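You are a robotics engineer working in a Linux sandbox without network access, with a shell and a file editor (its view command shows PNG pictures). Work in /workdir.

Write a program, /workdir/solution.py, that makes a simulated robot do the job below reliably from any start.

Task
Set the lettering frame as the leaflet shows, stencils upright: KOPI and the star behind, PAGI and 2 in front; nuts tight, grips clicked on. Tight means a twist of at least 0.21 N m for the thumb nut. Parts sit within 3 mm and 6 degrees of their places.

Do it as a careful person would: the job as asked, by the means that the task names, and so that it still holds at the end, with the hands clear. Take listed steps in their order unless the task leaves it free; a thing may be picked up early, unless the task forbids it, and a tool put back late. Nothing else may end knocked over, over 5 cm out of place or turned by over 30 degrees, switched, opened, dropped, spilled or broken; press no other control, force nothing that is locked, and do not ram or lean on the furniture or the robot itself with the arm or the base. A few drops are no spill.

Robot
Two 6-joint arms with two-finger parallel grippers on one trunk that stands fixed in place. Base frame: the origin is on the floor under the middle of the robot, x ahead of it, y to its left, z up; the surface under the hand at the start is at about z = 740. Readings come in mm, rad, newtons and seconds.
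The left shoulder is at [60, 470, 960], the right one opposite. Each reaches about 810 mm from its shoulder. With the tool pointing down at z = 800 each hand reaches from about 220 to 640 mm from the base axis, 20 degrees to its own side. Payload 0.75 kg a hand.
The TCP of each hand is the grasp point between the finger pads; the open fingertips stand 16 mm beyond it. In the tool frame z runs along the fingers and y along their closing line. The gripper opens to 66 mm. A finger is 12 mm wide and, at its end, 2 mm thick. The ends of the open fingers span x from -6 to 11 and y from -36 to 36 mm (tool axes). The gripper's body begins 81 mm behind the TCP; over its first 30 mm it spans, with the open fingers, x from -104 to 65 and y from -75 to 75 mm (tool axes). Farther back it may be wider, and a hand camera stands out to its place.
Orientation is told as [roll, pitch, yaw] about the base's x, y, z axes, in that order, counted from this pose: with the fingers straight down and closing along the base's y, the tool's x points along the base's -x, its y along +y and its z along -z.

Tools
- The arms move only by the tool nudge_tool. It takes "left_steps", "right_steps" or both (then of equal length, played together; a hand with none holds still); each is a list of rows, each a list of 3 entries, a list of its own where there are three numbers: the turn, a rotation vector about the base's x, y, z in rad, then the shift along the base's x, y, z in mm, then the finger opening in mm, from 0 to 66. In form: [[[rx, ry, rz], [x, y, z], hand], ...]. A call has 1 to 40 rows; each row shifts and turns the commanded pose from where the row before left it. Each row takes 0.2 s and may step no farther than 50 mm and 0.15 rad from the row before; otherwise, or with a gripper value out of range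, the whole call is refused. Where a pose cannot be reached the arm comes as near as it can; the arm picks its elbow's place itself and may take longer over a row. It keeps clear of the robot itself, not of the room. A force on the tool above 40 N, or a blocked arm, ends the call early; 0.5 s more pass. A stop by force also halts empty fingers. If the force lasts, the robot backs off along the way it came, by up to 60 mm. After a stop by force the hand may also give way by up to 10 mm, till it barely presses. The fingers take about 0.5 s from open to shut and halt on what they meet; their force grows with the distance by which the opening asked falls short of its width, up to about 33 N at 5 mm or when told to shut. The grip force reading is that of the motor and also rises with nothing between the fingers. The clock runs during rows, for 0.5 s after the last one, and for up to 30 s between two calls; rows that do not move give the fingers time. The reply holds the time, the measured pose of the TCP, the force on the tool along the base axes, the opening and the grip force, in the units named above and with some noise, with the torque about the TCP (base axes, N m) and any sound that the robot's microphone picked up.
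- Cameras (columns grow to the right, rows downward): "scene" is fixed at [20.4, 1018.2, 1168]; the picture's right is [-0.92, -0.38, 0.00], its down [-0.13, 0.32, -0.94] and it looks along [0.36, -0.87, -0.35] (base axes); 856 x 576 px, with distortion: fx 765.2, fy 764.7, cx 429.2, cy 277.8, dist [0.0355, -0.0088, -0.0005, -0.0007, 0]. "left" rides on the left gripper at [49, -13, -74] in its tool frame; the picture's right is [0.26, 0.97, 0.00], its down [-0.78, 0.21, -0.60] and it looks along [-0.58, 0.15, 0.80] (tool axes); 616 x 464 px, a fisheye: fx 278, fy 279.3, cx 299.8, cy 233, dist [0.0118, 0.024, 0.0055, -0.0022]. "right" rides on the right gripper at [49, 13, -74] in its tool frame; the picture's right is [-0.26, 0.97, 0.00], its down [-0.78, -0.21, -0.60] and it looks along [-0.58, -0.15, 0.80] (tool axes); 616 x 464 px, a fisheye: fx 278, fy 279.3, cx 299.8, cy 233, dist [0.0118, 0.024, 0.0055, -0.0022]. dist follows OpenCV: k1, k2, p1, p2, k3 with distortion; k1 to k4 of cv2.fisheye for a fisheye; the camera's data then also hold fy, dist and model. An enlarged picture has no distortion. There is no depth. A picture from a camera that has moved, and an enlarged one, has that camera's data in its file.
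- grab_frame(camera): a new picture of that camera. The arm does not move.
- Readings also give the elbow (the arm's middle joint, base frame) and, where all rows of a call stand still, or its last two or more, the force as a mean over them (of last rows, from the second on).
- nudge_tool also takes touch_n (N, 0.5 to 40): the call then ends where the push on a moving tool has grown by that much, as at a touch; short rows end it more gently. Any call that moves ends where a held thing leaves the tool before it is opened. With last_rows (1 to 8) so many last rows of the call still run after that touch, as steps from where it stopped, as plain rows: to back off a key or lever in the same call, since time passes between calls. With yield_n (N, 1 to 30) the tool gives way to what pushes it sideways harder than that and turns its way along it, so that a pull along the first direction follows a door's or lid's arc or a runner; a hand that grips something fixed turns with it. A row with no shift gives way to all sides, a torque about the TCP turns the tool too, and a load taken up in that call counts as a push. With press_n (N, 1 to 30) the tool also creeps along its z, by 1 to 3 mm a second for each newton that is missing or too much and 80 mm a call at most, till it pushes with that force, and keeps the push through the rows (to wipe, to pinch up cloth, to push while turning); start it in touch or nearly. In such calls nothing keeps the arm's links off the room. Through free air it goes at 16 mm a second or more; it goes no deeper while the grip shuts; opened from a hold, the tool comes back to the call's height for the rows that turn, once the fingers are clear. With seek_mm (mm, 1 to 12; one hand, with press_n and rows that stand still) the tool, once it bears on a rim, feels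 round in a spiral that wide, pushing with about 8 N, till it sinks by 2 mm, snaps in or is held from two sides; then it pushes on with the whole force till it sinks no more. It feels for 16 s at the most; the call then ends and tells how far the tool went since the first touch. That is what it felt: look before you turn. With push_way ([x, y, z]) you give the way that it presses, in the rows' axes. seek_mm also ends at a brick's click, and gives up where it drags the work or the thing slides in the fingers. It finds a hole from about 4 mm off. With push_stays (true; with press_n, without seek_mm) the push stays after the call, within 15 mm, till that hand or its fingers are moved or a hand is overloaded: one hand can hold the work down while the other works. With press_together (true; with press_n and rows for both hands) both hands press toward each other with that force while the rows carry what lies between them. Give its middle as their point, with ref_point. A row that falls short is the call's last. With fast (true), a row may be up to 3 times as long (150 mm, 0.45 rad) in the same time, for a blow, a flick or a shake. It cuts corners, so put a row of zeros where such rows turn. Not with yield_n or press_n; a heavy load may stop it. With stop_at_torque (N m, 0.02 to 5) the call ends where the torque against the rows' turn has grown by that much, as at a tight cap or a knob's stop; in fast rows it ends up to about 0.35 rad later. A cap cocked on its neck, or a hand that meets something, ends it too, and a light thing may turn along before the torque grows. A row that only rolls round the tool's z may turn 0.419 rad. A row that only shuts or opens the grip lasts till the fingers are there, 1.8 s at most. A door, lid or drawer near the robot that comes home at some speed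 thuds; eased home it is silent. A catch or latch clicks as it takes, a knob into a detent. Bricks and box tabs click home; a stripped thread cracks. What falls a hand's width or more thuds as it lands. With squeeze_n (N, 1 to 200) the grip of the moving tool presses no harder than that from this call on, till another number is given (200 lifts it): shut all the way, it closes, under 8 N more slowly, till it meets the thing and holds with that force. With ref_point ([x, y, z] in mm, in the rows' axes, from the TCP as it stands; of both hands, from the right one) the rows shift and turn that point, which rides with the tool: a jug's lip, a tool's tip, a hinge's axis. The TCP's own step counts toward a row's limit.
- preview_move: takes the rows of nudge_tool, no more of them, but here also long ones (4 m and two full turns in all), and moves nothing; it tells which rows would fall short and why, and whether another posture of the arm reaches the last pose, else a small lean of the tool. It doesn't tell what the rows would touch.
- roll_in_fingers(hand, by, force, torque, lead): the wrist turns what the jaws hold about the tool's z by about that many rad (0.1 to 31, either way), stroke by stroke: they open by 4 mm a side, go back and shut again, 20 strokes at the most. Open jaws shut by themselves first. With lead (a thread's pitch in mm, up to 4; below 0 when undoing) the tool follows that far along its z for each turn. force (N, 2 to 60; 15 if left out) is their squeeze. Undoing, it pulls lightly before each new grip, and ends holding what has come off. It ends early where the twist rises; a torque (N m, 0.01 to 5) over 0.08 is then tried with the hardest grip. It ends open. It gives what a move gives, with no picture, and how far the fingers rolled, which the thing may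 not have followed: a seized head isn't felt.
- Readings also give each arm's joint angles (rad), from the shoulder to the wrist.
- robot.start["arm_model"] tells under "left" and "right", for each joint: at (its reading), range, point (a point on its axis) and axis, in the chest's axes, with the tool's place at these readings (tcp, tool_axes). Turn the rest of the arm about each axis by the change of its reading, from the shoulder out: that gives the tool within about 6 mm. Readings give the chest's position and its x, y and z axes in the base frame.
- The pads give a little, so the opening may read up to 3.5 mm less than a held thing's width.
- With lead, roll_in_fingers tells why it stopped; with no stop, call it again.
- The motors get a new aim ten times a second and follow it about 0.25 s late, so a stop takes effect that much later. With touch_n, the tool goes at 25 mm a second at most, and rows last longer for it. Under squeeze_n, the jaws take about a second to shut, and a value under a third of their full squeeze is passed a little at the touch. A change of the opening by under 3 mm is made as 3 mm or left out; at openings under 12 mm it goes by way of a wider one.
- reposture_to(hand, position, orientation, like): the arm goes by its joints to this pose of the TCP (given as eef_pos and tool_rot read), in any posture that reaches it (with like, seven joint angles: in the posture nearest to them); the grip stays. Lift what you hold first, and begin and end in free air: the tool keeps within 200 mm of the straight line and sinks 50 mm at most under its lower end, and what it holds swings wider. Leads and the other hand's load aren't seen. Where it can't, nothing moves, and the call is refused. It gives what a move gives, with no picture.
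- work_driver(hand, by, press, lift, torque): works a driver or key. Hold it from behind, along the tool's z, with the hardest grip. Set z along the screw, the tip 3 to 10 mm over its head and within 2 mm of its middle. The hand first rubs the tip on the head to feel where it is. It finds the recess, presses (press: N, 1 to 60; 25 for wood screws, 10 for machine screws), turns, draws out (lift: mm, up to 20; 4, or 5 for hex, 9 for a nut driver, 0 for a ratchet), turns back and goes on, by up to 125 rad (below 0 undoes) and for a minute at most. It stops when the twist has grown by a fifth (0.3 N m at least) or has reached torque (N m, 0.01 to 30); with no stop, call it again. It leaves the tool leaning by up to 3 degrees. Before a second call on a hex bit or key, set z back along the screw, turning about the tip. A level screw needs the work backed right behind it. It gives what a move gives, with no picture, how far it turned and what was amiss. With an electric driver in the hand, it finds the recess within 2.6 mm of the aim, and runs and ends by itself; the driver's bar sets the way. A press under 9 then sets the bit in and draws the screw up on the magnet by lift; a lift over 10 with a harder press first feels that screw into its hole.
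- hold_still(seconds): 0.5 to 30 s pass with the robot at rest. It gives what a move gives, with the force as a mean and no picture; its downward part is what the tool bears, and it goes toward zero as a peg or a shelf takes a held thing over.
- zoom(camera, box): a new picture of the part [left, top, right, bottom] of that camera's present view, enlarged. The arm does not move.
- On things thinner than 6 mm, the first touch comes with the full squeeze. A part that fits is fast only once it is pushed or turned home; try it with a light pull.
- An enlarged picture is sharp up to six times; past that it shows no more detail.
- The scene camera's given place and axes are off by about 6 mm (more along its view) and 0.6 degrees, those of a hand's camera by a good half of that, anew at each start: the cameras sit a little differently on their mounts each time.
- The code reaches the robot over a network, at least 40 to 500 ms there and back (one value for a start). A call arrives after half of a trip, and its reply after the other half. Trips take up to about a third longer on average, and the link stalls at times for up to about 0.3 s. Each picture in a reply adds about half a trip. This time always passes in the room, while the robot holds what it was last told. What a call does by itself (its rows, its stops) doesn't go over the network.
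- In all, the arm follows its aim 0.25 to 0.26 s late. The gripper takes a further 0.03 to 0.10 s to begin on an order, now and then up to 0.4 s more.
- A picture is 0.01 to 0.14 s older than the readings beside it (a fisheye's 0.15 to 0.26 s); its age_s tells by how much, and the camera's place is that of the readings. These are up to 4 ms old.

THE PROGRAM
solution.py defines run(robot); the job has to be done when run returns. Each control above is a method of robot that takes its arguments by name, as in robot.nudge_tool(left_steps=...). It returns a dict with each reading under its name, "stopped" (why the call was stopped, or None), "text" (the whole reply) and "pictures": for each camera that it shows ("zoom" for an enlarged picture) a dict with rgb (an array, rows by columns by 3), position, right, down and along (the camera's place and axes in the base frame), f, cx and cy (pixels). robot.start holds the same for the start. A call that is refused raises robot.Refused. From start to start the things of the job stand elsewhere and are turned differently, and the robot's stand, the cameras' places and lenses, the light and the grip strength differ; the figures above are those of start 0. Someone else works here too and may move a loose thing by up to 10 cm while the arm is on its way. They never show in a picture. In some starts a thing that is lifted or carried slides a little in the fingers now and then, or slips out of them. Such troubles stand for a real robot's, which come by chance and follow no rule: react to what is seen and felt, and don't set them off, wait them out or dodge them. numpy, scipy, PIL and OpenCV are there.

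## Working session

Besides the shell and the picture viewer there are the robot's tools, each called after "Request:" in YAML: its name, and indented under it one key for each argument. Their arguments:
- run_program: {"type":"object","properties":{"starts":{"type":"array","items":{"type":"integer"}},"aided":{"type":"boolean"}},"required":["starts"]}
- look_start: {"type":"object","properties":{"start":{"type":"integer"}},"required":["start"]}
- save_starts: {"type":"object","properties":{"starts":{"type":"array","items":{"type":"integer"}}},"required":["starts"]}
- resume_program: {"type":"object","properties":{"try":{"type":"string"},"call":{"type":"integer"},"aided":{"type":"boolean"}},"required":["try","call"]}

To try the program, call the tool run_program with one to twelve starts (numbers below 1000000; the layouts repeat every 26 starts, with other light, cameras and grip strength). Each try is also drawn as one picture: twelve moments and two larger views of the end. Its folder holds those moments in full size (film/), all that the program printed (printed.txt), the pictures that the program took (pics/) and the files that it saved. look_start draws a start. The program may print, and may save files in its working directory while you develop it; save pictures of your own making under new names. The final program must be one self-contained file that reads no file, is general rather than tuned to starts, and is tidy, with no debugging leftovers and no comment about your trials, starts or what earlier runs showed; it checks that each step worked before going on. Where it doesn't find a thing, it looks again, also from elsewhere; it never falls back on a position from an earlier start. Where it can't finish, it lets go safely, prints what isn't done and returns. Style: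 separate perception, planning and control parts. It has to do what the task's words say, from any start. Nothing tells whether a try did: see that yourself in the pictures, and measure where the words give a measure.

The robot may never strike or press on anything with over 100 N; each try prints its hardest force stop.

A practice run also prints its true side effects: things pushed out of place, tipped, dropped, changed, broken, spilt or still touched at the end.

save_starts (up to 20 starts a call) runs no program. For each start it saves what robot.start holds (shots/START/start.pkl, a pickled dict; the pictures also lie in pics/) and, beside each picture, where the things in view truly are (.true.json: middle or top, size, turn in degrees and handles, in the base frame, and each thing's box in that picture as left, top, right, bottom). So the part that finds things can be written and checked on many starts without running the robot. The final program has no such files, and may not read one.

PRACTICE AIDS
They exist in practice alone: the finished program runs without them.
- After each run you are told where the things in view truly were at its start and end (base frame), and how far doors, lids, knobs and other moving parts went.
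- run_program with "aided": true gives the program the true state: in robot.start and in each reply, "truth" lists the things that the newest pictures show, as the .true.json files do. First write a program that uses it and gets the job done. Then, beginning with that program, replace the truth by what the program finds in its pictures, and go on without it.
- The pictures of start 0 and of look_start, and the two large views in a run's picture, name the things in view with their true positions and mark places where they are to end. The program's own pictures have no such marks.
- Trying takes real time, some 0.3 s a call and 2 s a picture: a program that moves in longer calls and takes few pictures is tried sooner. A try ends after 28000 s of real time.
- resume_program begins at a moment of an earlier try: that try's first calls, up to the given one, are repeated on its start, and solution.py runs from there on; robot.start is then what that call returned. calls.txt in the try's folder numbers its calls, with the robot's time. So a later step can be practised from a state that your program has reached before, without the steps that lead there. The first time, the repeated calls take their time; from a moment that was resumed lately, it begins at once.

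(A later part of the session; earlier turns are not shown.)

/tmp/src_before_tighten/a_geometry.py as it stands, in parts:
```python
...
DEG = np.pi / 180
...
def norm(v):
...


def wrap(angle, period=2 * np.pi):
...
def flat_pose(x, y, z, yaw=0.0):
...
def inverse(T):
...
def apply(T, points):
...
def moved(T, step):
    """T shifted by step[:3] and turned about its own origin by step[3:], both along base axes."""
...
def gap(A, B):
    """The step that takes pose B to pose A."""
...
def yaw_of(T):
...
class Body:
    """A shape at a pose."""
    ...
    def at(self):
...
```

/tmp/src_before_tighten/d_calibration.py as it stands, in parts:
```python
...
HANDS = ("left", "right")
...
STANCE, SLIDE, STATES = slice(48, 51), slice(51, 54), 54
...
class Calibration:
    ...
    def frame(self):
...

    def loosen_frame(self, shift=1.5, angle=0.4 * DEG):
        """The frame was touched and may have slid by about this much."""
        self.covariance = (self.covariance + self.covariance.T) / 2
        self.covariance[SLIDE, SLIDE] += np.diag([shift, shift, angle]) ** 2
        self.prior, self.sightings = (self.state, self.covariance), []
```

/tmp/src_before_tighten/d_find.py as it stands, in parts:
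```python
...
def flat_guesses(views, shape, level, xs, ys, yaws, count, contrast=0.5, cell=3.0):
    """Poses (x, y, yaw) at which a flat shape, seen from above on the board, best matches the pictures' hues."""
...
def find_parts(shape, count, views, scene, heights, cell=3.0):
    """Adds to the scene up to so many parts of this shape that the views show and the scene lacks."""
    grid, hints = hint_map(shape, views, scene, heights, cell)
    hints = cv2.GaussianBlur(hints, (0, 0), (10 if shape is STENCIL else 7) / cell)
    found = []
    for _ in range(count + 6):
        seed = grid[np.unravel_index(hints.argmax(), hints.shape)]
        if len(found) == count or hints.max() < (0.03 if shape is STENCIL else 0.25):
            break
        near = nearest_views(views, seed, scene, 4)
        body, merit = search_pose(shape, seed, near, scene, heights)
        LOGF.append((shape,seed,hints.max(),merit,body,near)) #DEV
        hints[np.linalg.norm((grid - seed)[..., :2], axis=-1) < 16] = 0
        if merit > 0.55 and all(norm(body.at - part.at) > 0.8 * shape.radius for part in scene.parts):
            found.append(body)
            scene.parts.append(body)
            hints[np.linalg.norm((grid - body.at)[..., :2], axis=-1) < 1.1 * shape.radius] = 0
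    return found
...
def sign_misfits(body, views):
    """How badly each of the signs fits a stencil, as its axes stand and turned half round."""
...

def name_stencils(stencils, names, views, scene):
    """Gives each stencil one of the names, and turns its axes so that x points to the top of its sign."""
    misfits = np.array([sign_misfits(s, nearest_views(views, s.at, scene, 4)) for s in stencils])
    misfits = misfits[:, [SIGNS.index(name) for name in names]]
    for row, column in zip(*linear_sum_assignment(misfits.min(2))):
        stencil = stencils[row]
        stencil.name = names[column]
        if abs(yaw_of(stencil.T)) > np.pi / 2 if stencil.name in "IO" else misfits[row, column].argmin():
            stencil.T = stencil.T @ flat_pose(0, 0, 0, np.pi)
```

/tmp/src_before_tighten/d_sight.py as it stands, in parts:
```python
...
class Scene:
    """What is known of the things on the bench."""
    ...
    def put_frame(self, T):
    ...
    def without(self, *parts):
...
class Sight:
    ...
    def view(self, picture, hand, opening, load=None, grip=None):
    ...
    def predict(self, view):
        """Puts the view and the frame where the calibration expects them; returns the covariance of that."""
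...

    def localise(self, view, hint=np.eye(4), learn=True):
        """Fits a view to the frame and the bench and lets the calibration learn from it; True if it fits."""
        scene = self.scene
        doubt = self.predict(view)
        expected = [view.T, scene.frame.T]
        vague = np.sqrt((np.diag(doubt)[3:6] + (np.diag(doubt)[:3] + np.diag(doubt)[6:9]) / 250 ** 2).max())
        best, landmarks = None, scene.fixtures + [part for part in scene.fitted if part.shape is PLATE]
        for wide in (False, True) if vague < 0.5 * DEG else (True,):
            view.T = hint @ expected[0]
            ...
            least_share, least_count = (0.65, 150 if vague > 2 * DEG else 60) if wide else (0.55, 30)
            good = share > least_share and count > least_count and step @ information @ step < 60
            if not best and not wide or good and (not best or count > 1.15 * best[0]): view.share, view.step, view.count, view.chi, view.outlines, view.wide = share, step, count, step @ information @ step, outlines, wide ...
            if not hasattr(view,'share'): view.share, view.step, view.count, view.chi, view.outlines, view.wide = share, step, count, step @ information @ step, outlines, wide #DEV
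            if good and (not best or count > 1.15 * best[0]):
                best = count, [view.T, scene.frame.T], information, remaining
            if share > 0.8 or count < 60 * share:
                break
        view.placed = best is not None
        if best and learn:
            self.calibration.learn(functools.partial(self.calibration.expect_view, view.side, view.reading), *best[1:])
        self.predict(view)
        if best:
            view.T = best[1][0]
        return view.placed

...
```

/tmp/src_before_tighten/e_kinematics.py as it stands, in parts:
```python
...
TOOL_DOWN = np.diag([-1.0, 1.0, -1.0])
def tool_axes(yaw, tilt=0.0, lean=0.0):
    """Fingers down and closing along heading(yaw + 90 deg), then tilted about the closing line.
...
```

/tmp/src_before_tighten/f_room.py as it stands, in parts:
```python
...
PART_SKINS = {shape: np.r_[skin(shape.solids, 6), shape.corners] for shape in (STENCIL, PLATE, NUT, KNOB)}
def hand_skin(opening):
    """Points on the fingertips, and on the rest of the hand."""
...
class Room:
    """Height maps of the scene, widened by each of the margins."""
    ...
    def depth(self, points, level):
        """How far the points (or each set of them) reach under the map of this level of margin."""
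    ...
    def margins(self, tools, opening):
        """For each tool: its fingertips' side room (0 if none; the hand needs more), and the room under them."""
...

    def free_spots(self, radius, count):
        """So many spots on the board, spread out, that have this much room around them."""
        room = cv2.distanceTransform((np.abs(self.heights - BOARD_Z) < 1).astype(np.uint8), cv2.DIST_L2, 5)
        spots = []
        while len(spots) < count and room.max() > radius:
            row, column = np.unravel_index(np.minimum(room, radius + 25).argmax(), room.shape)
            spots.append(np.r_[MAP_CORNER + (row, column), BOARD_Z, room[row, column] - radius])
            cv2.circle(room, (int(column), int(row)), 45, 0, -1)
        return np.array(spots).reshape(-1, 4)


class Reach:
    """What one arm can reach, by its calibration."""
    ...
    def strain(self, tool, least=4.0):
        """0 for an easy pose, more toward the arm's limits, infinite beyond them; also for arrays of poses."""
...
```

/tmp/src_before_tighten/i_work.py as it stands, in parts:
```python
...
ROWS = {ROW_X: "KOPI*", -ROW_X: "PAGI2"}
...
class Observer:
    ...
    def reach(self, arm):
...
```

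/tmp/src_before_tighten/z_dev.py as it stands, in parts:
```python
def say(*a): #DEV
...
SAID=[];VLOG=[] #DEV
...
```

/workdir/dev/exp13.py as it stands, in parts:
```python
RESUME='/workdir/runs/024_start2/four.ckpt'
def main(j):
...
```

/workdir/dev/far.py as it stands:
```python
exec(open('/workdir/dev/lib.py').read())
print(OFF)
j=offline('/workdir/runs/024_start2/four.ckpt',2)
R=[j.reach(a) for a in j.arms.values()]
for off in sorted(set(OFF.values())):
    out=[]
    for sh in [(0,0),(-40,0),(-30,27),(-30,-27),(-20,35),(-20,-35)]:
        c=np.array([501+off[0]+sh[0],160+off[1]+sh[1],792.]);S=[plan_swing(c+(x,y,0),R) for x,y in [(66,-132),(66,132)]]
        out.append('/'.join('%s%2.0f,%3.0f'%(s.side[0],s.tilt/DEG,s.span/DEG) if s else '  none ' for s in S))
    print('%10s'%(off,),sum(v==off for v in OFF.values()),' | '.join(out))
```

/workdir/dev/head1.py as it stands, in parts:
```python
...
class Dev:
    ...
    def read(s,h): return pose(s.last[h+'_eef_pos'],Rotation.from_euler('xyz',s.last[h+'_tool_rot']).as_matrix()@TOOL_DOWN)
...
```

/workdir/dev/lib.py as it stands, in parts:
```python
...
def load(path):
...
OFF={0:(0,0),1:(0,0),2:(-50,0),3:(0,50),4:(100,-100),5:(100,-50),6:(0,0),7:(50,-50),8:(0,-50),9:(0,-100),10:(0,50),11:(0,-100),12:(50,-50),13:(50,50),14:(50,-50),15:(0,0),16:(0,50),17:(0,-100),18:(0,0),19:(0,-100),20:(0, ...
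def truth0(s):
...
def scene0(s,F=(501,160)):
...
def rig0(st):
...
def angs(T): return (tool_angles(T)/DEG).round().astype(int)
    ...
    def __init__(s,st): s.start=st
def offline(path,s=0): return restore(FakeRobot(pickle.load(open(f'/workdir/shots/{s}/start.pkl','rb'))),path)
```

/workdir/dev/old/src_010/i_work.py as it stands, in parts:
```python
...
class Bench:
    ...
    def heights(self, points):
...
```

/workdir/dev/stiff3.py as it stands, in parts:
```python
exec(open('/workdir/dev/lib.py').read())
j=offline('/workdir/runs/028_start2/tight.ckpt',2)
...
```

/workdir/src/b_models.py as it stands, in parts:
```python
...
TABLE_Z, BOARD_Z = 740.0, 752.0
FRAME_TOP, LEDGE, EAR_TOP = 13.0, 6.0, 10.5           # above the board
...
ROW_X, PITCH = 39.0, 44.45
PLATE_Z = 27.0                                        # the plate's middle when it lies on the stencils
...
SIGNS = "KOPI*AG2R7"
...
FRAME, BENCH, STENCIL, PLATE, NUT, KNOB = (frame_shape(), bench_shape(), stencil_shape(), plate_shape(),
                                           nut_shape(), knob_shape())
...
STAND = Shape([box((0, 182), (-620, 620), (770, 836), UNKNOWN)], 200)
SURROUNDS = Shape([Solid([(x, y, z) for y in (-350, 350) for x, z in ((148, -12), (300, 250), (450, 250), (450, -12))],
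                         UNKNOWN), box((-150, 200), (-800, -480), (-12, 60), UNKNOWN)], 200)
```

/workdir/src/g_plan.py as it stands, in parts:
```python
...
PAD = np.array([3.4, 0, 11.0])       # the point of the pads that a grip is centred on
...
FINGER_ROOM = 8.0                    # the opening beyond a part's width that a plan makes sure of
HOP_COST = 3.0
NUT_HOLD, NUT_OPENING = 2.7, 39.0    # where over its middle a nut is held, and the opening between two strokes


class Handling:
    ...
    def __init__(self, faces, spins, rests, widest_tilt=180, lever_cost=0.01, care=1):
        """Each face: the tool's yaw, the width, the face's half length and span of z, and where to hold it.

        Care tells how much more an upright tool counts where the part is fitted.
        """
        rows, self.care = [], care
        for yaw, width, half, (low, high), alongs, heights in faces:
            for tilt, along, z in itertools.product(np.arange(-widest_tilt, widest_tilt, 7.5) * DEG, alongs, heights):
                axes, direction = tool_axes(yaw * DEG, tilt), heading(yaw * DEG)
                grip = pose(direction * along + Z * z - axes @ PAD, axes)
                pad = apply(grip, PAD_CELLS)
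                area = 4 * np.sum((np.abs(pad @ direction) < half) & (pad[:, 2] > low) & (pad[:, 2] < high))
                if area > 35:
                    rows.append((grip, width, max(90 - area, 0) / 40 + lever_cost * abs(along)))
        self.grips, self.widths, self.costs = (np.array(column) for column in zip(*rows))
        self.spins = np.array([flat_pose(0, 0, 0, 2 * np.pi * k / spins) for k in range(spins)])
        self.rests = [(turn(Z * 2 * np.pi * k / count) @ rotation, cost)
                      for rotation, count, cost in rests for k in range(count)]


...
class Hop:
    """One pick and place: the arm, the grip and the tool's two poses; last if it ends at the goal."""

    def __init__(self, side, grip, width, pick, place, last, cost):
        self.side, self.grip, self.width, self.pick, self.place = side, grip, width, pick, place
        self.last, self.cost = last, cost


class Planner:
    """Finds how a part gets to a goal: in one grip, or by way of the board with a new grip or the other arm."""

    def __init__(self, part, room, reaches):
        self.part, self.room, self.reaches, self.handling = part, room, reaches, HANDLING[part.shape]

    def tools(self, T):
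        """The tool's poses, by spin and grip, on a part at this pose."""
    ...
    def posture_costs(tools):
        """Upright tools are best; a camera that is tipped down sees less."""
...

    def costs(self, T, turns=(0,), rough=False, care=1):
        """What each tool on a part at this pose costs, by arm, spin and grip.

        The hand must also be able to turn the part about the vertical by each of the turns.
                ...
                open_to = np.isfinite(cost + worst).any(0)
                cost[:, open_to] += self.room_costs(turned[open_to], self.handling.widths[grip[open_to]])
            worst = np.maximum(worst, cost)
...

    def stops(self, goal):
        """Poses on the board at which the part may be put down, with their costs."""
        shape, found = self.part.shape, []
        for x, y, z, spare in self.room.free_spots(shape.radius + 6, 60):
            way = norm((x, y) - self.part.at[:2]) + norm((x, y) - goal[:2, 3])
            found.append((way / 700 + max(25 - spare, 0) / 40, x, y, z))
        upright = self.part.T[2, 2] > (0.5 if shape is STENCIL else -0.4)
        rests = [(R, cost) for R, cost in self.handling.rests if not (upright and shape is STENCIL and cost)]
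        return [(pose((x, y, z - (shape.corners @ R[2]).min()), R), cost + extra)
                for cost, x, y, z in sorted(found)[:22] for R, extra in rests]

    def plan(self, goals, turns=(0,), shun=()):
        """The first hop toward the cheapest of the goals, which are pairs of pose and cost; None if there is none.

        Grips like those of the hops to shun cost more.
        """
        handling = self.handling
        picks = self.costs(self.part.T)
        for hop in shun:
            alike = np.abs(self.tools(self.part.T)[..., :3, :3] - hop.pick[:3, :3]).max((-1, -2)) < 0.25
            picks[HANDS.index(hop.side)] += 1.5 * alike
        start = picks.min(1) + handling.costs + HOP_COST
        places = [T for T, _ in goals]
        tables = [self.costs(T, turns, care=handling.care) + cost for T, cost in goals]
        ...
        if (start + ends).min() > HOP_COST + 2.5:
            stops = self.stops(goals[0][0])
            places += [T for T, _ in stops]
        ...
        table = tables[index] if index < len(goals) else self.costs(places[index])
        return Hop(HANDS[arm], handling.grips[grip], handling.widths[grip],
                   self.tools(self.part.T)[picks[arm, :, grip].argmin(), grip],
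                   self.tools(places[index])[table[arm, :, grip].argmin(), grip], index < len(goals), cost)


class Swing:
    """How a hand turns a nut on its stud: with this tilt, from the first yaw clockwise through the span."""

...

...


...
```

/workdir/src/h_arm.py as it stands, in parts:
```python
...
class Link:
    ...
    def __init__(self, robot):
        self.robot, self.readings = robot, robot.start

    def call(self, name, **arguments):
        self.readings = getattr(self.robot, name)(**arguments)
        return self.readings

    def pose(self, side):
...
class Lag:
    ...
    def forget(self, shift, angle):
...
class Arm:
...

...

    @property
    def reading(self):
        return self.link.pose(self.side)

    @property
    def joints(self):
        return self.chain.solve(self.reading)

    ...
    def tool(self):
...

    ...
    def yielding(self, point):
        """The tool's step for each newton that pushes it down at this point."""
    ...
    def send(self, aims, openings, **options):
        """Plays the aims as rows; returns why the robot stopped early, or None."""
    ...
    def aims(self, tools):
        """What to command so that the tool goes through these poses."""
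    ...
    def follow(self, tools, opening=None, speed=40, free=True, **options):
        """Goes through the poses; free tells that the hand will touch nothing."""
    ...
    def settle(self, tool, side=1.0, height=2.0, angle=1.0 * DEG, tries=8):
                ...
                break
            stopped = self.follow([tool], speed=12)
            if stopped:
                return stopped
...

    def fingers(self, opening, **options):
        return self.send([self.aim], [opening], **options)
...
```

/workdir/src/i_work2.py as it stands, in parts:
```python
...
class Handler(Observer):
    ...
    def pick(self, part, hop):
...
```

```bash
cd /workdir && cat runs/011_start9/said.txt | cut -c1-170 | head -120; python3 dev/far.py
```

```text
  found [('*', [631, -350, 760], 1), ('7', [544, -349, 759], 0), ('P', [364, -197, 759], 0), ('I', [464, -277, 759], 0), ('P', [625, -204, 761], 1)] of ['K', 'O', 'P', 'I
  found [('plate', [502, 369, 766], 0)] of ['plate']
  found [('grip', [373, -122, 765], 79), ('grip', [377, 245, 767], 80)] of ['grip', 'grip']
  found [('nut', [385, 11, 759], 3), ('nut', [363, 141, 760], 4), ('nut', [321, -54, 753], 91), ('nut', [391, 87, 761], 4)] of ['nut', 'nut', 'nut', 'nut']
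  [14] left ok 1.0 285 31 [-0.7  1.  -0.7] [0.3 0.3 0.3]
  [21] right ok 0.88 164 29 [0.9 0.6 0.7] [ 0.2 -0.4 -0. ]
  [27] right NOT PLACED 0.59 29 1 [ 0.2  0.3 -0. ] [0.1 0.1 0. ]
  found [('2', [378, -279, 759], 0), ('A', [461, -351, 758], 0), ('O', [378, -351, 759], 0), ('G', [615, -284, 760], 2)] of ['K', 'O', 'A', 'G', 'I', '2', 'R']
  [33] left NOT PLACED 0.64 30 1 [ 0.  -0.1 -0.2] [-0.1  0.1 -0. ]
  found [('I', [530, -219, 758], 0), ('K', [544, -280, 759], 0), ('R', [461, -207, 758], 0)] of ['K', 'I', 'R']
pick K right 52 [90  0 -1] seen 0.8 [0.  1.7 0.6] t 195.0
  miss [-0.2  0.9 -0.3] opening 50.8 shift [ 0.5 -1.   0.4]
  grip 0.68 [ 0.3  0.1 -0.3] [-0.6  0.8  0. ] view 43 True 0.81 77 [-0.4 -0.2 -0.4]
  place [ 0  1 -1] hover miss [ 0.9 -0.5 -0.8] end miss [ 0.8  0.2 -0.2] [-1.6 -2.   4.2]
  lies 0.82 [-0.4 -0.6  0.5]
pick K left 40 [90 -8  0] seen 0.86 [ 0.4  0.2 -0.4] t 220.8
  miss [-0.1  0.4  0.1] opening 38.9 shift [0.5 1.  0.1]
  grip 0.75 [-0.7  0.1 -0.5] [-0.7  1.  -0.2] view 46 True 0.87 186 [-0.9 -0.2 -1.2]
  place [-180   -7    0] hover miss [ 0.6 -1.1 -0.1] end miss [ 1.3 -0.6  3.2] [-1.6  0.1 10.1]
  seated 0.78 [-0.5  0.2 -0. ] [-0.7 -0.9 -0.1] slide [-0.1  1.7  0.2] view 47
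pick O right 40 [0 0 0] seen 0.75 [ 1.   2.7 -2. ] t 251.5
  miss [0.5 1.3 0.1] opening 38.9 shift [-0.3 -0.3 -0.9]
  grip 0.71 [-0.1 -0.  -0.8] [0.5 0.8 0.7] view 49 True 0.87 77 [-1.   0.1  0.7]
  place [1 1 1] hover miss [-0.  -0.2 -1.2] end miss [ 0.2  0.3 -0.4] [-2.8 -4.4  3.7]
  lies 0.85 [0.2 1.1 0.3]
pick O left 52 [ 90 -15   0] seen 0.89 [ 0.2 -1.2 -0.3] t 274.0
  miss [ 1.2 -0.   0.5] opening 50.8 shift [-0.   0.  -0.1]
  grip 0.77 [-2.   0.3 -0.1] [-0.9 -1.3  0.3] view 52 True 0.98 178 [-0.  -0.8  0.1]
  place [ 91 -16  -1] hover miss [ 0.2 -0.2  0.6] end miss [ 0.4 -1.5  2. ] [-8.4  5.8  6.3]
  seated 0.87 [ 0.   0.1 -0.4] [0.  0.5 0.5] slide [-0.5  1.4 -0.1] view 53
pick P right 40 [-180  -15   -1] seen 0.84 [ 0.3  0.4 -0.3] t 297.9
  miss [ 0.5 -0.4  1.2] opening 38.9 shift [-0.1  0.1 -0.7]
  grip 0.76 [-1.  -0.   0.4] [-0.1 -1.   0.1] view 55 True 0.96 99 [-0.4  0.7  1.5]
  place [-180  -16    0] hover miss [ 0.8 -0.6  0. ] end miss [0.7 1.1 0.3] [-1.9 -3.   4.5]
  lies 0.86 [ 0.5  1.1 -0. ]
pick P left 52 [ 90 -23  -1] seen 0.86 [ 0.9 -0.5 -0.7] t 324.4
  miss [-1.2 -0.1 -1.2] opening 50.8 shift [ 0.8 -0.3 -0.2]
  grip 0.81 [-0.9  0.2 -0.8] [-0.5 -0.3 -0.1] view 58 True 0.98 167 [-0.3 -0.4  0.2]
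  place [ 90 -23  -1] hover miss [ 1.  -0.2  1.5] end miss [-0.1 -0.9  0.8] [-0.5  0.3  3.3]
  seated 0.79 [ 0.3 -0.4 -0.4] [0.  0.3 0.3] slide [-0.3  1.  -0.1] view 59
pick I right 40 [84 -1  0] seen 0.43 [0. 0. 0.] t 346.4
TROUBLE I the part is not where it was t 346.4
pick I right 52 [90 45  0] seen 0.78 [-1.6  2.6  0.2] t 350.8
  miss [ 0.1 -0.8 -0.1] opening 50.8 shift [1.6 0.3 0. ]
  grip 0.64 [-1.3 -0.4 -0.1] [0.1 1.  0.4] view 62 True 0.94 115 [0.8 1.5 0.5]
  place [90 46  0] hover miss [0.1 0.1 0.3] end miss [ 0.2  0.1 -0.1] [-7.7 -5.7  4.7]
  seated 0.72 [ 1.   0.9 -0.6] [-0.3  0.8  0.2] slide [-3.1 -2.2  0.4] view 63
pick * right 52 [90 23  0] seen 0.81 [ 0.6 -3.  -0.8] t 367.9
  miss [ 0.4 -0.8  0.3] opening 50.8 shift [-1.3  0.2 -1.9]
  grip 0.64 [-2.7  0.3  1. ] [-0.7  0.6  1. ] view 65 False 0.02 1 [-0. -0.  0.]
  place [91 24 -1] hover miss [-0.4  1.  -0.3] end miss [1.6 0.2 1.5] [-0.6 -0.2  4.2]
  seated 0.73 [ 0.7  0.  -0.4] [ 0.8 -0.4  0.4] slide [-2.  -1.1  0.2] view 66
pick P right 52 [46  1  0] seen 0.83 [-0.7  1.2  0.2] t 389.1
  miss [-1.3 -0.7 -1.3] opening 50.8 shift [-0.2  2.3  0.9]
  grip 0.31 [0. 0. 0.] [0. 0. 0.] view 68 True 0.9 54 [-0.3  0.  -0.1]
  place [180   0   0] hover miss [ 0.8  0.5 -0.3] end miss [-0.4 -0.7 -0.8] [-1.9 -2.5  3.7]
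TROUBLE P the part did not stay where it was put t 406.3
  found [('P', [383, -57, 758], 0), ('I', [529, -217, 759], 0)] of ['P', 'I']
pick P left 40 [90 -8 -1] seen 0.86 [ 0.7 -0.4  0.3] t 424.5
  miss [-0.6 -1.   1.7] opening 38.9 shift [ 0.4 -0.1 -1.2]
  grip 0.6 [-2.2  0.1 -1.5] [-0.7 -3.1  0.1] view 73 True 0.99 154 [ 0.1 -0.9  0.4]
  place [  0 -11  -1] hover miss [-0.7  0.1 -1.4] end miss [-0.7  0.2 -1.1] [-7.7  6.1  5.9]
  seated 0.8 [ 0.6 -0.1 -0.5] [ 0.1 -1.  -0.1] slide [-1.1  0.4 -0.2] view 74
pick A right 52 [-90   0   0] seen 0.82 [ 1.8  3.2 -0.8] t 445.7
  miss [0.7 0.2 0.3] opening 50.8 shift [ 0.1 -0.  -0.3]
  grip 0.67 [-0.9 -0.1 -0.9] [-0.1  0.3  0.1] view 76 True 0.87 55 [-0.4  0.1  0.1]
  place [-90   0   0] hover miss [ 0.5  0.6 -0.5] end miss [ 0.2 -0.5 -0.2] [-3.1 -4.9  6.9]
  lies 0.84 [ 0.1 -0.6  1.1]
pick A left 52 [90 -7  0] seen 0.82 [-0.  -0.7 -1.6] t 468.1
  miss [-0.5 -0.6 -0.3] opening 50.8 shift [-0.2 -0.5  0.1]
  grip 0.7 [-1.4  0.2 -0.4] [-0.5  1.4  0. ] view 79 True 0.99 107 [-0.3 -0.3  0.3]
  place [90 -6 -1] hover miss [-0.2  0.2 -0.9] end miss [ 1.8 -1.1  2.6] [-1.8  2.8  6.6]
  seated 0.86 [-0.6  0.3 -0.8] [ 1. -0. -0.] slide [-0.8 -0.  -0.4] view 80
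pick G right 52 [17  2  0] seen 0.08 [0. 0. 0.] t 488.8
TROUBLE G the part is not where it was t 488.8
  found [('G', [579, -271, 760], 0)] of ['G']
pick G right 40 [-74   0   0] seen 0.83 [ 0.9 -0.3 -1.1] t 499.4
  miss [-0.2 -0.2 -0.4] opening 38.9 shift [-0.5 -0.1 -2. ]
  grip 0.72 [ 0.8 -0.  -0.9] [ 0.  -0.1 -0.2] view 85 True 1.0 60 [0.  0.1 0. ]
  place [-180    0    0] hover miss [-0.7 -0.9 -3.1] end miss [-0.3  0.1  0.2] [-1.  -2.4  4. ]
  lies 0.84 [-0.7 -1.3  0.7]
pick G left 52 [90 -7 -1] seen 0.84 [ 0.4 -0.4 -1.2] t 528.4
  miss [-1.2 -0.6 -0.3] opening 50.8 shift [-0.2  0.5 -0.1]
  grip 0.6 [-2.8  0.2 -0.4] [-0.6  1.4  0.3] view 88 True 0.82 89 [-0.2 -0.   0.1]
  place [90 -7 -1] hover miss [ 0.5 -0.2 -0.9] end miss [ 1.2 -0.9  2.5] [-3.6  3.6  6.8]
  seated 0.82 [-0.2  0.3 -0.5] [1.1 0.  0.1] slide [-1.1  0.2 -0.4] view 89
pick I right 52 [ -6 -15   0] seen 0.78 [ 1.8  1.9 -0.7] t 547.8
  miss [1.1 0.  0. ] opening 50.8 shift [-0.2  0.5  0.1]
  grip 0.7 [ 0.7 -0.4  0.9] [ 0.4 -0.4 -0.1] view 91 True 0.94 102 [-0.8  0.1  1.3]
  place [-90 -15   0] hover miss [-0.8  0.6  0.1] end miss [-1.3 -0.   1.3] [-7.7 -9.3  7.7]
  seated 0.83 [-0.1  1.   2.1] [ 4.1 -0.1 -0. ] slide [-0.4 -2.4 -0.2] view 92
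TROUBLE I the stencil has not sunk into its pocket t 562.9
pick I left 52 [ 90 -11   0] seen 0.83 [-0.2  0.6 -0.3] t 571.8
  miss [0.8 0.9 0.6] opening 50.8 shift [-0.7 -0.4 -1.8]
  grip 0.75 [-2.1  0.3  0.5] [-1.  -1.5  0. ] view 94 True 0.87 104 [ 0.5  0.  -0.1]
  place [ 90 -17  -1] hover miss [ 0.4 -0.8  1.4] end miss [-0.3 -0.4  3. ] [-3.3  4.2  7.2]
  seated 0.84 [-0.7 -2.2  0.6] [-6.7  0.3  0.6] slide [-0.8  0.5 -0.3] view 95
TROUBLE I the stencil has not sunk into its pocket t 582.4
pick I left 52 [ 90 -22   0] seen 0.75 [ 0.1 -0.8 -0.3] t 585.1
  miss [-0.3  0.8 -0.4] opening 50.8 shift [0.3 0.2 0.2]
  grip 0.67 [-1.2  0.3 -1.7] [-0.6 -2.1  0.6] view 97 True 0.79 90 [-0.3 -0.1  0.1]
  place [ 90 -17  -1] hover miss [ 0.9 -1.   1. ] end miss [ 0.  -0.1  0.7] [-1.6  1.7  4. ]
  seated 0.89 [-0.9 -0.2 -0.5] [ 0.6  0.3 -0.3] slide [-0.9  1.  -0.3] view 98
pick 2 right 52 [-90  -7   0] seen 0.83 [ 1.6  1.6 -1. ] t 608.1
  miss [-0.3 -0.4 -0.8] opening 50.8 shift [-0.7 -0.2 -0.6]
  grip 0.61 [-1.1 -0.1 -0.7] [-0.3  1.6 -0.5] view 100 True 0.65 61 [-0.6 -0.   0.4]
  place [-91  -6   0] hover miss [0.6 0.  1.1] end miss [0.9 0.1 2.9] [ 1.3 -0.4 11.2]
  seated 0.73 [-0.2 -0.8  0.9] [-1.2 -0.2 -0.3] slide [-1.1 -0.2 -0.2] view 101
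CHECKPOINT stencils t 626.6
{0: (0, 0), 1: (0, 0), 2: (-50, 0), 3: (0, 50), 4: (100, -100), 5: (100, -50), 6: (0, 0), 7: (50, -50), 8: (0, -50), 9: (0, -100), 10: (0, 50), 11: (0, -100), 12: (50, -50), 13: (50, 50), 14: (50, -50), 15: (0, 0), 16: (0, 50), 17: (0, -100), 18: (0, 0), 19: (0, -100), 20: (0, 50), 21: (0, 0), 22: (0, 0), 23: (0, 0), 24: (50, -50), 25: (50, 50)}
  (-50, 0) 1 l30, 90/l 0,180 | l30, 90/l 0,180 | l25, 90/l 0,180 | r30, 90/l 0,180 | l25, 90/l 0,180 | r30, 90/l 0,180
 (0, -100) 4 r30, 90/l20, 90 | r25, 90/l 5,180 | r30, 90/l 5,180 | r20, 90/l15,135 | r30, 90/l 5,180 | r20, 90/l20, 90
  (0, -50) 1 r35, 45/l15,135 | r30, 90/l 0,180 | r40, 90/l 0,180 | r30, 90/l 5,180 | r35, 45/l 0,180 | r30, 90/l15,135
    (0, 0) 8 l35, 45/l 5,180 | l35, 90/l 0,180 | l30, 90/l 0,180 | r35, 90/l 0,180 | l30, 90/l 0,180 | r40, 90/l 0,180
   (0, 50) 4 l30, 90/l 0,180 | l30, 90/l 0,180 | l25, 90/l 0,180 | l30, 90/l 0,180 | l25, 90/l 0,180 | l-40, 90/l 0,180
 (50, -50) 4 r40, 45/l25, 90 | r35, 45/l15,135 | r40, 45/l15,135 | r40, 90/l20, 90 | l50, 45/l15, 90 | r40, 90/l25, 90
  (50, 50) 2 l40, 45/l15, 90 | l35, 90/l 0,180 | l35, 90/l 0,180 | l35, 45/l10,135 | l-40, 90/l 5,180 | l40, 45/l15,135
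(100, -100) 1 r50, 45/l35, 45 | r35, 45/l30, 90 | r45, 45/l30, 90 | r35, 45/l40, 90 | r50, 45/l30, 90 | r35, 45/l35, 45
(100, -50) 1   none /l35, 90 | r45, 45/l30, 90 |   none /l30, 90 | r45, 45/l30, 90 |   none /l30, 90 | r45, 45/l35, 90
```

```bash
cd /workdir && cat > dev/order.py <<'E'
exec(open('/workdir/dev/lib.py').read())
j=offline('/workdir/runs/024_start2/four.ckpt',2)
R=[j.reach(a) for a in j.arms.values()]
print(j.calibration.state[STANCE],[c.shoulder for c in j.calibration.chains.values()])
def cost(sc,pocket):
    P=Planner(Body(STENCIL,np.eye(4)),Room(sc),R);best=(np.inf,'')
    for rise,c in ((2,0),(5,.5),(8,1.3)):
        T=moved(sc.frame.T@pocket,Z*rise);t=P.costs(T)+c+P.handling.costs
        if t.min()<best[0]:
            a,s,g=np.unravel_index(t.argmin(),t.shape);an=angs(P.tools(T)[s,g]);best=(t.min(),'%s%4d,%3d'%('lr'[a],an[0],an[1]))
    return best
for off in [(50,-50),(50,50),(100,-100),(100,-50),(0,0),(0,-100)]:
  for sh in [0,-40,-80]:
    if off[0]+sh<-30: continue
    sc=Scene();T=flat_pose(501+off[0]+sh,160+off[1],752);sc.put_frame(T);sc.bench.T=flat_pose(501+off[0],160+off[1],752)
    sc.kept_free=[Body(STAND,np.eye(4)),Body(SURROUNDS,sc.bench.T)];out=[]
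    for x in ROWS:
        ps=[pose((x,(2-k)*PITCH,LEDGE+8)) for k in range(5)]
        order=sorted(range(5),key=lambda k:-min(norm((T@ps[k])[:2,3]-r.chain.shoulder[:2]) for r in R))
        for k in order:
            c,d=cost(sc,ps[k]);out.append('%d:%4.1f %s'%(k,c,d));sc.parts.append(Body(STENCIL,T@ps[k]))
    print(off,sh,' | '.join(out[:7]))
E
python3 dev/order.py; grep -h "slide" runs/028_start2/said.txt | tail -3 | cut -c1-200; cat runs/029_start2/printed.txt | head -20
```

```text
[-13.32  14.79   0.01] [array([ 60. , 470.1, 960. ]), array([  60. , -469.9,  960. ])]
(50, -50) 0 4: inf  | 3: inf  | 2: 3.3 l  90,-37 | 1: 1.6 l  90,-22 | 0: 1.3 l -90, 15 | 4: 1.5 l  90,-30 | 3: 1.0 l  90,-22
(50, -50) -40 4: 2.1 l 180,-38 | 3: 1.7 l  90,-30 | 2: 1.2 l  90,-30 | 1: 0.8 l  90,-22 | 0: 0.5 l -90, 15 | 4: 0.9 l  90,-30 | 3: 0.5 l  90,-15
(50, -50) -80 4: 1.4 l 180,-30 | 3: 1.0 l  90,-30 | 2: 0.6 l  90,-15 | 1: 0.3 l  90, -7 | 0: 0.2 l  90,  0 | 4: 0.5 l  90,-15 | 3: 0.4 l  90, -7
(50, 50) 0 4: 1.0 l 180,-30 | 3: 1.5 l  90,-22 | 2: 1.1 l  90,-22 | 1: 0.8 l  90,-15 | 0: 0.6 l  90, -7 | 4: 0.5 l  90,-15 | 3: 0.4 l  90, -7
(50, 50) -40 4: 0.6 l 180,-22 | 3: 0.7 l  90,-22 | 2: 0.4 l  90, -7 | 1: 0.2 l  90,  0 | 0: 0.2 l  90,  0 | 4: 0.3 l  90,  0 | 3: 0.3 l  90,  0
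(50, 50) -80 4: 0.5 l 180, -7 | 3: 0.3 l  90, -7 | 2: 0.2 l  90,  0 | 1: 0.2 l  90,  0 | 0: 0.2 l  90,  0 | 4: 0.2 l  90,  0 | 3: 0.3 l  90,  0
(100, -100) 0 3: inf  | 4: inf  | 2: inf  | 1: inf  | 0: inf  | 3: 2.3 l 180,-45 | 4: 4.2 r  90, 37
(100, -100) -40 3: inf  | 4: inf  | 2: inf  | 1: inf  | 0: 3.0 l 180,-15 | 3: 1.6 l 180,-30 | 4: 1.7 r  90, 22
(100, -100) -80 3: 2.2 l 180,-45 | 4: 4.1 r  90, 37 | 2: 2.4 l -90, 38 | 1: 1.5 l  90,-30 | 0: 1.2 l -90, 15 | 3: 1.0 r -90,-30 | 4: 0.9 r  90, 15
(100, -50) 0 4: inf  | 3: inf  | 2: inf  | 1: inf  | 0: 3.2 l 180,-15 | 4: 3.2 l 180,-45 | 3: 2.4 l  90,-37
(100, -50) -40 4: inf  | 3: inf  | 2: inf  | 1: 1.9 l  90,-30 | 0: 1.8 l -90, 22 | 4: 1.7 l  90,-30 | 3: 1.2 l  90,-22
(100, -50) -80 4: 2.2 l 180,-38 | 3: 2.1 l  90,-37 | 2: 1.4 l  90,-22 | 1: 1.0 l  90,-22 | 0: 0.7 l -90, 15 | 4: 1.0 l  90,-30 | 3: 0.6 l  90,-22
(0, 0) 0 4: 1.0 l 180,-30 | 3: 1.0 l  90,-30 | 2: 0.6 l  90,-15 | 1: 0.3 l  90, -7 | 0: 0.2 l  90,  0 | 4: 0.5 l  90,-15 | 3: 0.3 l  90,  0
(0, -100) 0 3: 1.8 l 180,-38 | 4: 2.2 r  90, 30 | 2: 1.6 l  90,-30 | 1: 1.1 l  90,-30 | 0: 0.8 l -90, 15 | 3: 0.8 r -90,-22 | 4: 0.5 r  90, 15
  nut seen [82.3 53.  82.5 53.1 49.6 23. ] [-1.8  0.8  2.6 -0.4 -0.4  1.7] view 29 slide [ 0.9 -5.4 -0.7]
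  nut seen [87.7 57.2 87.4 50.8 14.2 28.7] [-1.3  0.6  1.2 -0.2 -0.2  3. ] view 31 slide [ 1.6 -5.1 -0.2]
  nut seen [85.4 53.4 85.5 50.2 12.9 15.1] [-1.1  1.   1.5 -0.2 -0.4  1.8] view 33 slide [ 0.9 -5.3 -0.3]
True
True
```

```bash
cd /workdir && cat > dev/picks.py <<'E'
exec(open('/workdir/dev/lib.py').read())
for s in range(26):
    if OFF[s][0]<50 and OFF[s][1]<50: continue
    st=pickle.load(open(f'shots/{s}/start.pkl','rb'));cal,sc,si=rig0(st);R=[Reach(cal,h) for h in HANDS]
    B=scene0(s);sc.put_frame(B[0].T);sc.bench.T=B[1].T;sc.parts=B[2:];sc.kept_free=[Body(STAND,np.eye(4)),Body(SURROUNDS,sc.bench.T)]
    out=[]
    for p in sc.parts[1:]:
        with sc.without(p):
            P=Planner(p,Room(sc),R);c=(P.costs(p.T)+P.handling.costs).min()
            if c>1.5:
                out.append('%s(%.0f,%.0f,y%.0f) %.1f rough %.1f skew %s'%(p.name.split()[1 if 'star' not in p.name else 0],*p.at[:2],yaw_of(p.T)/DEG,c,(P.costs(p.T,rough=True)+P.handling.costs).min(),np.array([(P.costs(p.T@flat_pose(0,0,0,k*DEG))+P.handling.costs).min() for k in (-25,-15,15,25)]).round(1)))
    print(s,OFF[s],len(sc.parts)-1,' | '.join(out))
E
python3 dev/picks.py; python3 - <<'E'
exec(open('/workdir/dev/lib.py').read())
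for s in (4,5,7,12,14,24):
    print(s,[(t['name'][:6],int(t['centre'][0]-501-OFF[s][0]),int(t['centre'][1]-160-OFF[s][1]),int(t['centre'][2])) for t in truth0(s) if 'nut' in t['name'] or 'grip' in t['name']])
E
```

```text
3 (0, 50) 10 p(596,-40,y0) 1.8 rough 1.5 skew [1.2 1.7 1.1 1. ]
4 (100, -100) 10 
5 (100, -50) 10 p(696,-140,y0) 2.0 rough 1.7 skew [inf inf 1.7 1.8]
7 (50, -50) 10 
10 (0, 50) 10 
12 (50, -50) 10 
13 (50, 50) 10 p(630,-28,y67) 4.1 rough 1.9 skew [2.1 2.6 inf inf]
14 (50, -50) 10 
16 (0, 50) 10 p(613,-47,y-68) 1.5 rough 1.2 skew [2.4 2.  1.6 1.5]
20 (0, 50) 10 p(614,-36,y-19) 2.2 rough 1.7 skew [1.6 1.4 inf 1.6]
24 (50, -50) 10 
25 (50, 50) 10 p(646,-40,y0) inf rough inf skew [inf inf 2.6 1.9]
4 [('thumb ', -206, 99, 751), ('thumb ', -143, 192, 760), ('thumb ', -162, 40, 760), ('thumb ', -165, -113, 760), ('liftin', -124, 90, 765)]
5 [('thumb ', -148, 100, 760), ('thumb ', -133, 18, 760), ('thumb ', -161, -96, 760), ('thumb ', -194, 34, 760), ('liftin', -167, 154, 765)]
7 [('thumb ', -133, 132, 760), ('thumb ', -207, -45, 751), ('thumb ', -130, -5, 760), ('thumb ', -170, 51, 760), ('liftin', -228, 112, 760)]
12 [('thumb ', -208, 14, 751), ('thumb ', -122, -181, 760), ('thumb ', -148, -32, 760), ('thumb ', -206, -64, 751), ('liftin', -175, 124, 765)]
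14 [('thumb ', -183, 88, 760), ('thumb ', -158, 27, 760), ('thumb ', -148, -32, 760), ('thumb ', -148, -98, 760), ('liftin', -121, 165, 765)]
24 [('thumb ', -207, 169, 753), ('thumb ', -209, -27, 750), ('thumb ', -207, -147, 751), ('thumb ', -135, -116, 760), ('liftin', -131, -52, 765)]
```

```bash
cd /workdir && cp -r src dev/old/src_029 && python3 - <<'E'
import re
def sub(f,a,b,n=1):
    s=open(f).read(); assert s.count(a)>=1,(f,a); open(f,'w').write(s.replace(a,b) if n==0 else s.replace(a,b,n))
# ---- calibration
sub('src/d_calibration.py','''    def loosen_frame(self, shift=1.5''','''    def put_frame(self, T, shift, angle):
        """The frame has been slid to about this pose."""
        self.state = self.state.copy()
        self.state[SLIDE] = *(T - self.bench)[:2, 3], wrap(yaw_of(T) - yaw_of(self.bench))
        self.loosen_frame(shift, angle)

    def loosen_frame(self, shift=1.5''')
# ---- sight
sub('src/d_sight.py','''    @property
    def fixtures(self):''','''    @property
    def clamped(self):
        return any(part.shape is PLATE for part in self.fitted)

    @property
    def fixtures(self):''')
sub('src/d_sight.py','''    def localise(self, view''','''    def follow_frame(self, view):
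        """Looks for a frame that has slid far from where it was; True if the view shows it."""
        before = self.calibration.frame
        shape, level = (PLATE, PLATE_Z + 5) if self.scene.clamped else (FRAME, FRAME_TOP)
        xs, ys = before[:2, 3, None] + (-330, 330)
        for x, y, yaw in flat_guesses([view], shape, BOARD_Z + level, xs, ys, np.arange(-45, 46, 5) * DEG, 3):
            self.calibration.put_frame(flat_pose(x, y, BOARD_Z, yaw), 5, 2 * DEG)
            if self.localise(view):
                return True
        self.calibration.put_frame(before, 5, 2 * DEG)
        self.predict(view)
        return False

    def localise(self, view''')
sub('src/d_sight.py','''        view.placed = best is not None
''','''        view.placed = best is not None
        view.contrary = not view.placed and share < 0.35 and sum(map(len, outlines)) > 100
''')
# ---- finding
sub('src/d_find.py','''        if merit > 0.55 and all(''','''        on_frame = body and heights(body.at[None])[0] > BOARD_Z + 3
        if merit > (0.66 if on_frame and shape is not STENCIL else 0.55) and all(
                ''')
sub('src/d_find.py','''def name_stencils(''','''def misread(stencil, view):
    """Whether a close view shows clearly another sign on an upright stencil, or its own turned half round."""
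    misfits = sign_misfits(stencil, [view])
    own = misfits[SIGNS.index(stencil.name)]
    say('  sign',stencil.name,own,SIGNS[misfits.min(1).argmin()],np.sort(misfits.ravel())[:3]) #DEV
    return (own.min() if stencil.name in "IO" else own[0]) > 1.5 * misfits.min() + 5


def name_stencils(''')
# ---- room
sub('src/f_room.py','''    def free_spots(self, radius, count):
        """So many spots on the board, spread out, that have this much room around them."""
        room = cv2.distanceTransform((np.abs(self.heights - BOARD_Z) < 1).astype(np.uint8), cv2.DIST_L2, 5)
''','''    def free_spots(self, radius, count):
        """So many spots on the board, spread out, that have this much room around them; each with its spare room."""
        clear, inside = (cv2.distanceTransform(free.astype(np.uint8), cv2.DIST_L2, 5)
                         for free in (self.heights < BOARD_Z + 1, self.heights > BOARD_Z - 1))
        room = np.minimum(clear, inside) * (inside > 24)
''')
sub('src/f_room.py','cv2.circle(room, (int(column), int(row)), 45, 0, -1)','cv2.circle(room, (int(column), int(row)), 32, 0, -1)')
# ---- arm
sub('src/h_arm.py','''        self.robot, self.readings = robot, robot.start

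    def call(self, name, **arguments):
        self.readings = getattr(self.robot, name)(**arguments)
''','''        self.robot, self.readings, self.snaps = robot, robot.start, 0

    def call(self, name, **arguments):
        self.readings = getattr(self.robot, name)(**arguments)
        sounds = [line for line in self.readings["text"].splitlines() if line.startswith("heard")]
        self.snaps += any("snap" in line or "click" in line for line in sounds)
        if sounds: say('  ',sounds,'t',self.readings['time']) #DEV
''')
sub('src/h_arm.py','''                break
            stopped = self.follow([tool], speed=12)''','''                break
            if attempt > 1 and norm(miss[:3]) > 7:
                self.lag.forget(8, 0.03)
                say('  BLOCKED',miss*[1,1,1,57,57,57]) #DEV
                return "blocked"
            stopped = self.follow([tool], speed=12)''')
sub('src/h_arm.py','''    def fingers(self, opening''','''    def press(self, point, force, floor):
        """Bears down at a point, step by step up to this force, till a snap is heard or the tool sinks to the floor."""
        start, give, snaps, offset = self.tool, self.yielding(point), self.link.snaps, np.zeros(6)
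        for push in np.arange(3, force, min(3 / abs(give[2]), 2)):
            stopped = self.send(self.aims([moved(start, give * push + offset)]), [self.asked])
            say('   press %.0f z%.1f'%(push,self.tool[2,3]-floor),gap(start,self.tool)[:2],self.force,self.opening) #DEV
            if stopped or self.link.snaps > snaps or self.tool[2, 3] < floor:
                break
            offset[:2] += gap(start, self.tool)[:2] / 2
        self.follow([self.tool], free=False)

    def fingers(self, opening''')
E
cat dev/t13.py; sed -n 1,40p dev/exp4.py dev/exp6.py
```

```text
exec(open('/workdir/dev/lib.py').read())
for run,s in (('010_start10',10),('010_start0',0)):
  L,P=runviews(run);st=pickle.load(open(f'shots/{s}/start.pkl','rb'))
  cal,sc,si=rig0(st)
  v=si.view(st['pictures']['left'],'left',66);si.fit_mount(v);print(si.find_frame(v),v.share,v.count,cal.state[48:])
  si.fit_mount(si.view(st['pictures']['right'],'right',66));V=[]
  for i in range(14):
    t=time.time();d=L['V'][i];v=si.view(load(P[i+len(P)-len(L['V'])]),d['side'],d['opening']);si.fit_mount(v);ok=si.localise(v) if v.side in si.calibrated else si.find_frame(v);V.append(v)
    print(i,ok,v.wide,round(v.share,2),v.count,round(v.chi),v.step[:3],v.step[3:6]/DEG,cal.state[48:]*[1,1,57,1,1,57],round(time.time()-t,2))
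  print([(si.localise(v,learn=False),round(v.share,2),round(v.chi)) for v in V])
def main(j):
    j.calibrate();j.survey()
    ok=j.set_stencils();print('stencils',ok,sum('TROUBLE' in s for s in SAID))
    for a in j.arms.values(): j.park(a)
    checkpoint(j,'stencils')
RESUME='/workdir/runs/011_start2/stencils.ckpt'
def main(j):
    ok=j.attempt('plate',j.set_plate);print('plate',ok)
    for a in j.arms.values(): j.park(a)
    checkpoint(j,'plate');print('\n'.join(SAID[-24:]))
```

```bash
cd /workdir && python3 - <<'E'
def sub(f,a,b,n=1):
    s=open(f).read(); assert s.count(a)>=1,(f,a); open(f,'w').write(s.replace(a,b,n))
f='src/g_plan.py'
sub(f,'''HOP_COST = 3.0
''','''HOP_COST = 3.0
SKEWS = np.array([12, -12, 24, -24]) * DEG       # how far off square the fingers may come down on a stencil
SKEW_ROOM = 20.0                     # how much wider that makes it, for each rad
''')
sub(f,'''max(90 - area, 0) / 40 + lever_cost * abs(along)))
        self.grips, self.widths, self.costs = (''','''max(90 - area, 0) / 40 + lever_cost * abs(along), along == 0))
        self.grips, self.widths, self.costs, self.central = (''')
sub(f,'''    """One pick and place: the arm, the grip and the tool's two poses; last if it ends at the goal."""

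    def __init__(self, side, grip, width, pick, place, last, cost):
        self.side, self.grip, self.width, self.pick, self.place = side, grip, width, pick, place
        self.last, self.cost = last, cost
''','''    """One pick and place: the arm, the grip and the tool's two poses; last if it ends at the goal.

    The closing fingers turn the part by the skew.
    """

    def __init__(self, part, side, grip, width, pick, skew, place, last, cost):
        self.part, self.side, self.grip, self.width = part, side, grip, width
        self.pick, self.skew, self.place, self.last, self.cost = pick, skew, place, last, cost

    @property
    def rest(self):
        """The part's pose at the end."""
        return self.place @ inverse(self.grip)
''')
sub(f,'''    def costs(self, T, turns=(0,), rough=False, care=1):''','''    def costs(self, T, turns=(0,), rough=False, care=1, wider=0.0):''')
sub(f,'''self.handling.widths[grip[open_to]])''','''self.handling.widths[grip[open_to]] + wider)''')
sub(f,'''    def stops(self, goal):
        """Poses on the board at which the part may be put down, with their costs."""
        shape, found = self.part.shape, []
        for x, y, z, spare in self.room.free_spots(shape.radius + 6, 60):
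            way = norm((x, y) - self.part.at[:2]) + norm((x, y) - goal[:2, 3])
            found.append((way / 700 + max(25 - spare, 0) / 40, x, y, z))
        upright = self.part.T[2, 2] > (0.5 if shape is STENCIL else -0.4)
        rests = [(R, cost) for R, cost in self.handling.rests if not (upright and shape is STENCIL and cost)]
        return [(pose((x, y, z - (shape.corners @ R[2]).min()), R), cost + extra)
                for cost, x, y, z in sorted(found)[:22] for R, extra in rests]

    def plan(''','''    def stops(self, goal, count=26):
        """Poses on the board, at so many spots toward a goal, at which the part may be put down; with their costs."""
        shape, spots = self.part.shape, []
        for x, y, z, spare in self.room.free_spots(0.6 * shape.radius + 8, 90):
            way = norm((x, y) - self.part.at[:2]) + norm((x, y) - goal[:2])
            spots.append((way / 700 + max(25 - spare, 0) / 40, x, y, z))
        stays_upright = shape is STENCIL and self.part.T[2, 2] > 0.5
        stops = [(pose((x, y, z - (shape.corners @ R[2]).min()), R), cost + extra)
                 for cost, x, y, z in sorted(spots)[:count] for R, extra in self.handling.rests
                 if not (stays_upright and extra)]
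        return [(T, cost) for T, cost in stops if self.room.depth(apply(T, PART_SKINS[shape]), 2) < 0.5]

    def picks(self, shun):
        """The tools that may pick the part up, their costs by arm, and each spin's skew.

        Grips like those of the hops to shun cost more.
        """
        T = self.part.T
        tools, costs = self.tools(T), self.costs(T)
        skews = np.zeros(len(tools))
        if self.part.shape is STENCIL and T[2, 2] > 0.98 and (costs + self.handling.costs).min() > 2:
            for skew in SKEWS:
                turned = T @ flat_pose(0, 0, 0, skew)
                cost = self.costs(turned, wider=SKEW_ROOM * abs(skew)) + np.where(self.handling.central, 4 * abs(skew), np.inf)
                tools, costs, skews = np.r_[tools, self.tools(turned)], np.hstack([costs, cost]), np.r_[skews, skew]
        for hop in shun:
            if norm(hop.pick[:3, 3] - self.part.at) < 60:
                costs[HANDS.index(hop.side)] += 1.5 * (np.abs(tools[..., :3, :3] - hop.pick[:3, :3]).max((-1, -2)) < 0.25)
        return tools, costs, skews

    def plan(''')
sub(f,'''pairs of pose and cost; None if there is none.

        Grips like those of the hops to shun cost more.
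        """
        handling = self.handling
        picks = self.costs(self.part.T)
        for hop in shun:
            alike = np.abs(self.tools(self.part.T)[..., :3, :3] - hop.pick[:3, :3]).max((-1, -2)) < 0.25
            picks[HANDS.index(hop.side)] += 1.5 * alike
        start = picks.min(1) + handling.costs + HOP_COST
''','''pairs of pose and cost; None if there is none."""
        handling = self.handling
        tools, picks, skews = self.picks(shun)
        start = picks.min(1) + handling.costs + HOP_COST
        if not goals or not np.isfinite(start.min()):
            return None
''')
sub(f,'self.stops(goals[0][0])','self.stops(goals[0][0][:3, 3])')
sub(f,'''        return Hop(HANDS[arm], handling.grips[grip], handling.widths[grip],
                   self.tools(self.part.T)[picks[arm, :, grip].argmin(), grip],
''','''        spin = picks[arm, :, grip].argmin()
        return Hop(self.part, HANDS[arm], handling.grips[grip], handling.widths[grip], tools[spin, grip], skews[spin],
''')
sub(f,'''class Swing:''','''def easiest(reaches, room, tools, opening):
    """The side and the index of the best of these tool poses; None if none is within reach and free."""
    costs = np.array([reach.strain(tools) for reach in reaches]) + Planner.posture_costs(tools)
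    open_to = np.flatnonzero(np.isfinite(costs).any(0))
    if len(open_to):
        costs[:, open_to[room.margins(tools[open_to], opening)[0] < 1]] = np.inf
    arm, index = np.unravel_index(costs.argmin(), costs.shape)
    return (reaches[arm].side, index) if np.isfinite(costs.min()) else None


def poking_tools(point):
    """Poses of the shut hand in which its lowest fingertip is at this point."""
    tips, tools = hand_skin(0)[0], []
    for yaw, tilt in itertools.product(np.arange(0, 360, 15) * DEG, np.arange(-45, 46, 7.5) * DEG):
        turned = tips @ tool_axes(yaw, tilt).T
        lowest = turned[turned[:, 2] < turned[:, 2].min() + 0.3]
        tools.append(pose(point - (lowest.min(0) + lowest.max(0)) / 2, tool_axes(yaw, tilt)))
    return np.array(tools)


def rail_tools(frame, height):
    """Poses of a hand that holds the middle of the frame's front rail, or of the plate's, at this height."""
    axes = [tool_axes(yaw * DEG, tilt * DEG) for yaw in (90, 270) for tilt in range(-40, 41, 5)]
    return frame @ np.array([pose(np.array([-77, 0, height]) - R @ PAD, R) for R in axes])


def needed_pull(frame, reaches):
    """How far the frame has to come toward the robot for its back row to be within easy reach."""
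    pockets = [frame @ pose((ROW_X, k * PITCH, FRAME_TOP), TOOL_DOWN) for k in range(-2, 3)]

    def shortfall(pull):
        return max(min(-reach.spare(moved(pocket, -pull * frame[:3, 0])) for reach in reaches) for pocket in pockets)

    say('shortfall',shortfall(0)) #DEV
    return next((pull for pull in range(0, 100, 5) if shortfall(pull) < (SHORTFALL if pull else SHORTFALL + 15)), 100)


class Swing:''')
sub(f,'''NUT_HOLD, NUT''','''SHORTFALL = 45.0                     # how far beyond an upright hand's reach a tilted one still sets a stencil well
NUT_HOLD, NUT''')
E
cat > dev/plansim.py <<'E'
exec(open('/workdir/dev/lib.py').read())
for s in (0,9,13,7,4,5):
    st=pickle.load(open(f'shots/{s}/start.pkl','rb'));cal,sc,si=rig0(st);R=[Reach(cal,h) for h in HANDS]
    F=scene0(s)[0].T;print(s,needed_pull(F,R),SAID[-1])
E
python3 dev/plansim.py
```

```text
0 0 shortfall 24.56448743030137
9 25 shortfall 61.600677510244964
13 0 shortfall 35.2513093193287
7 70 shortfall 95.26737991567938
4 100 shortfall 137.59995297704643
5 100 shortfall 134.10010310589382
```

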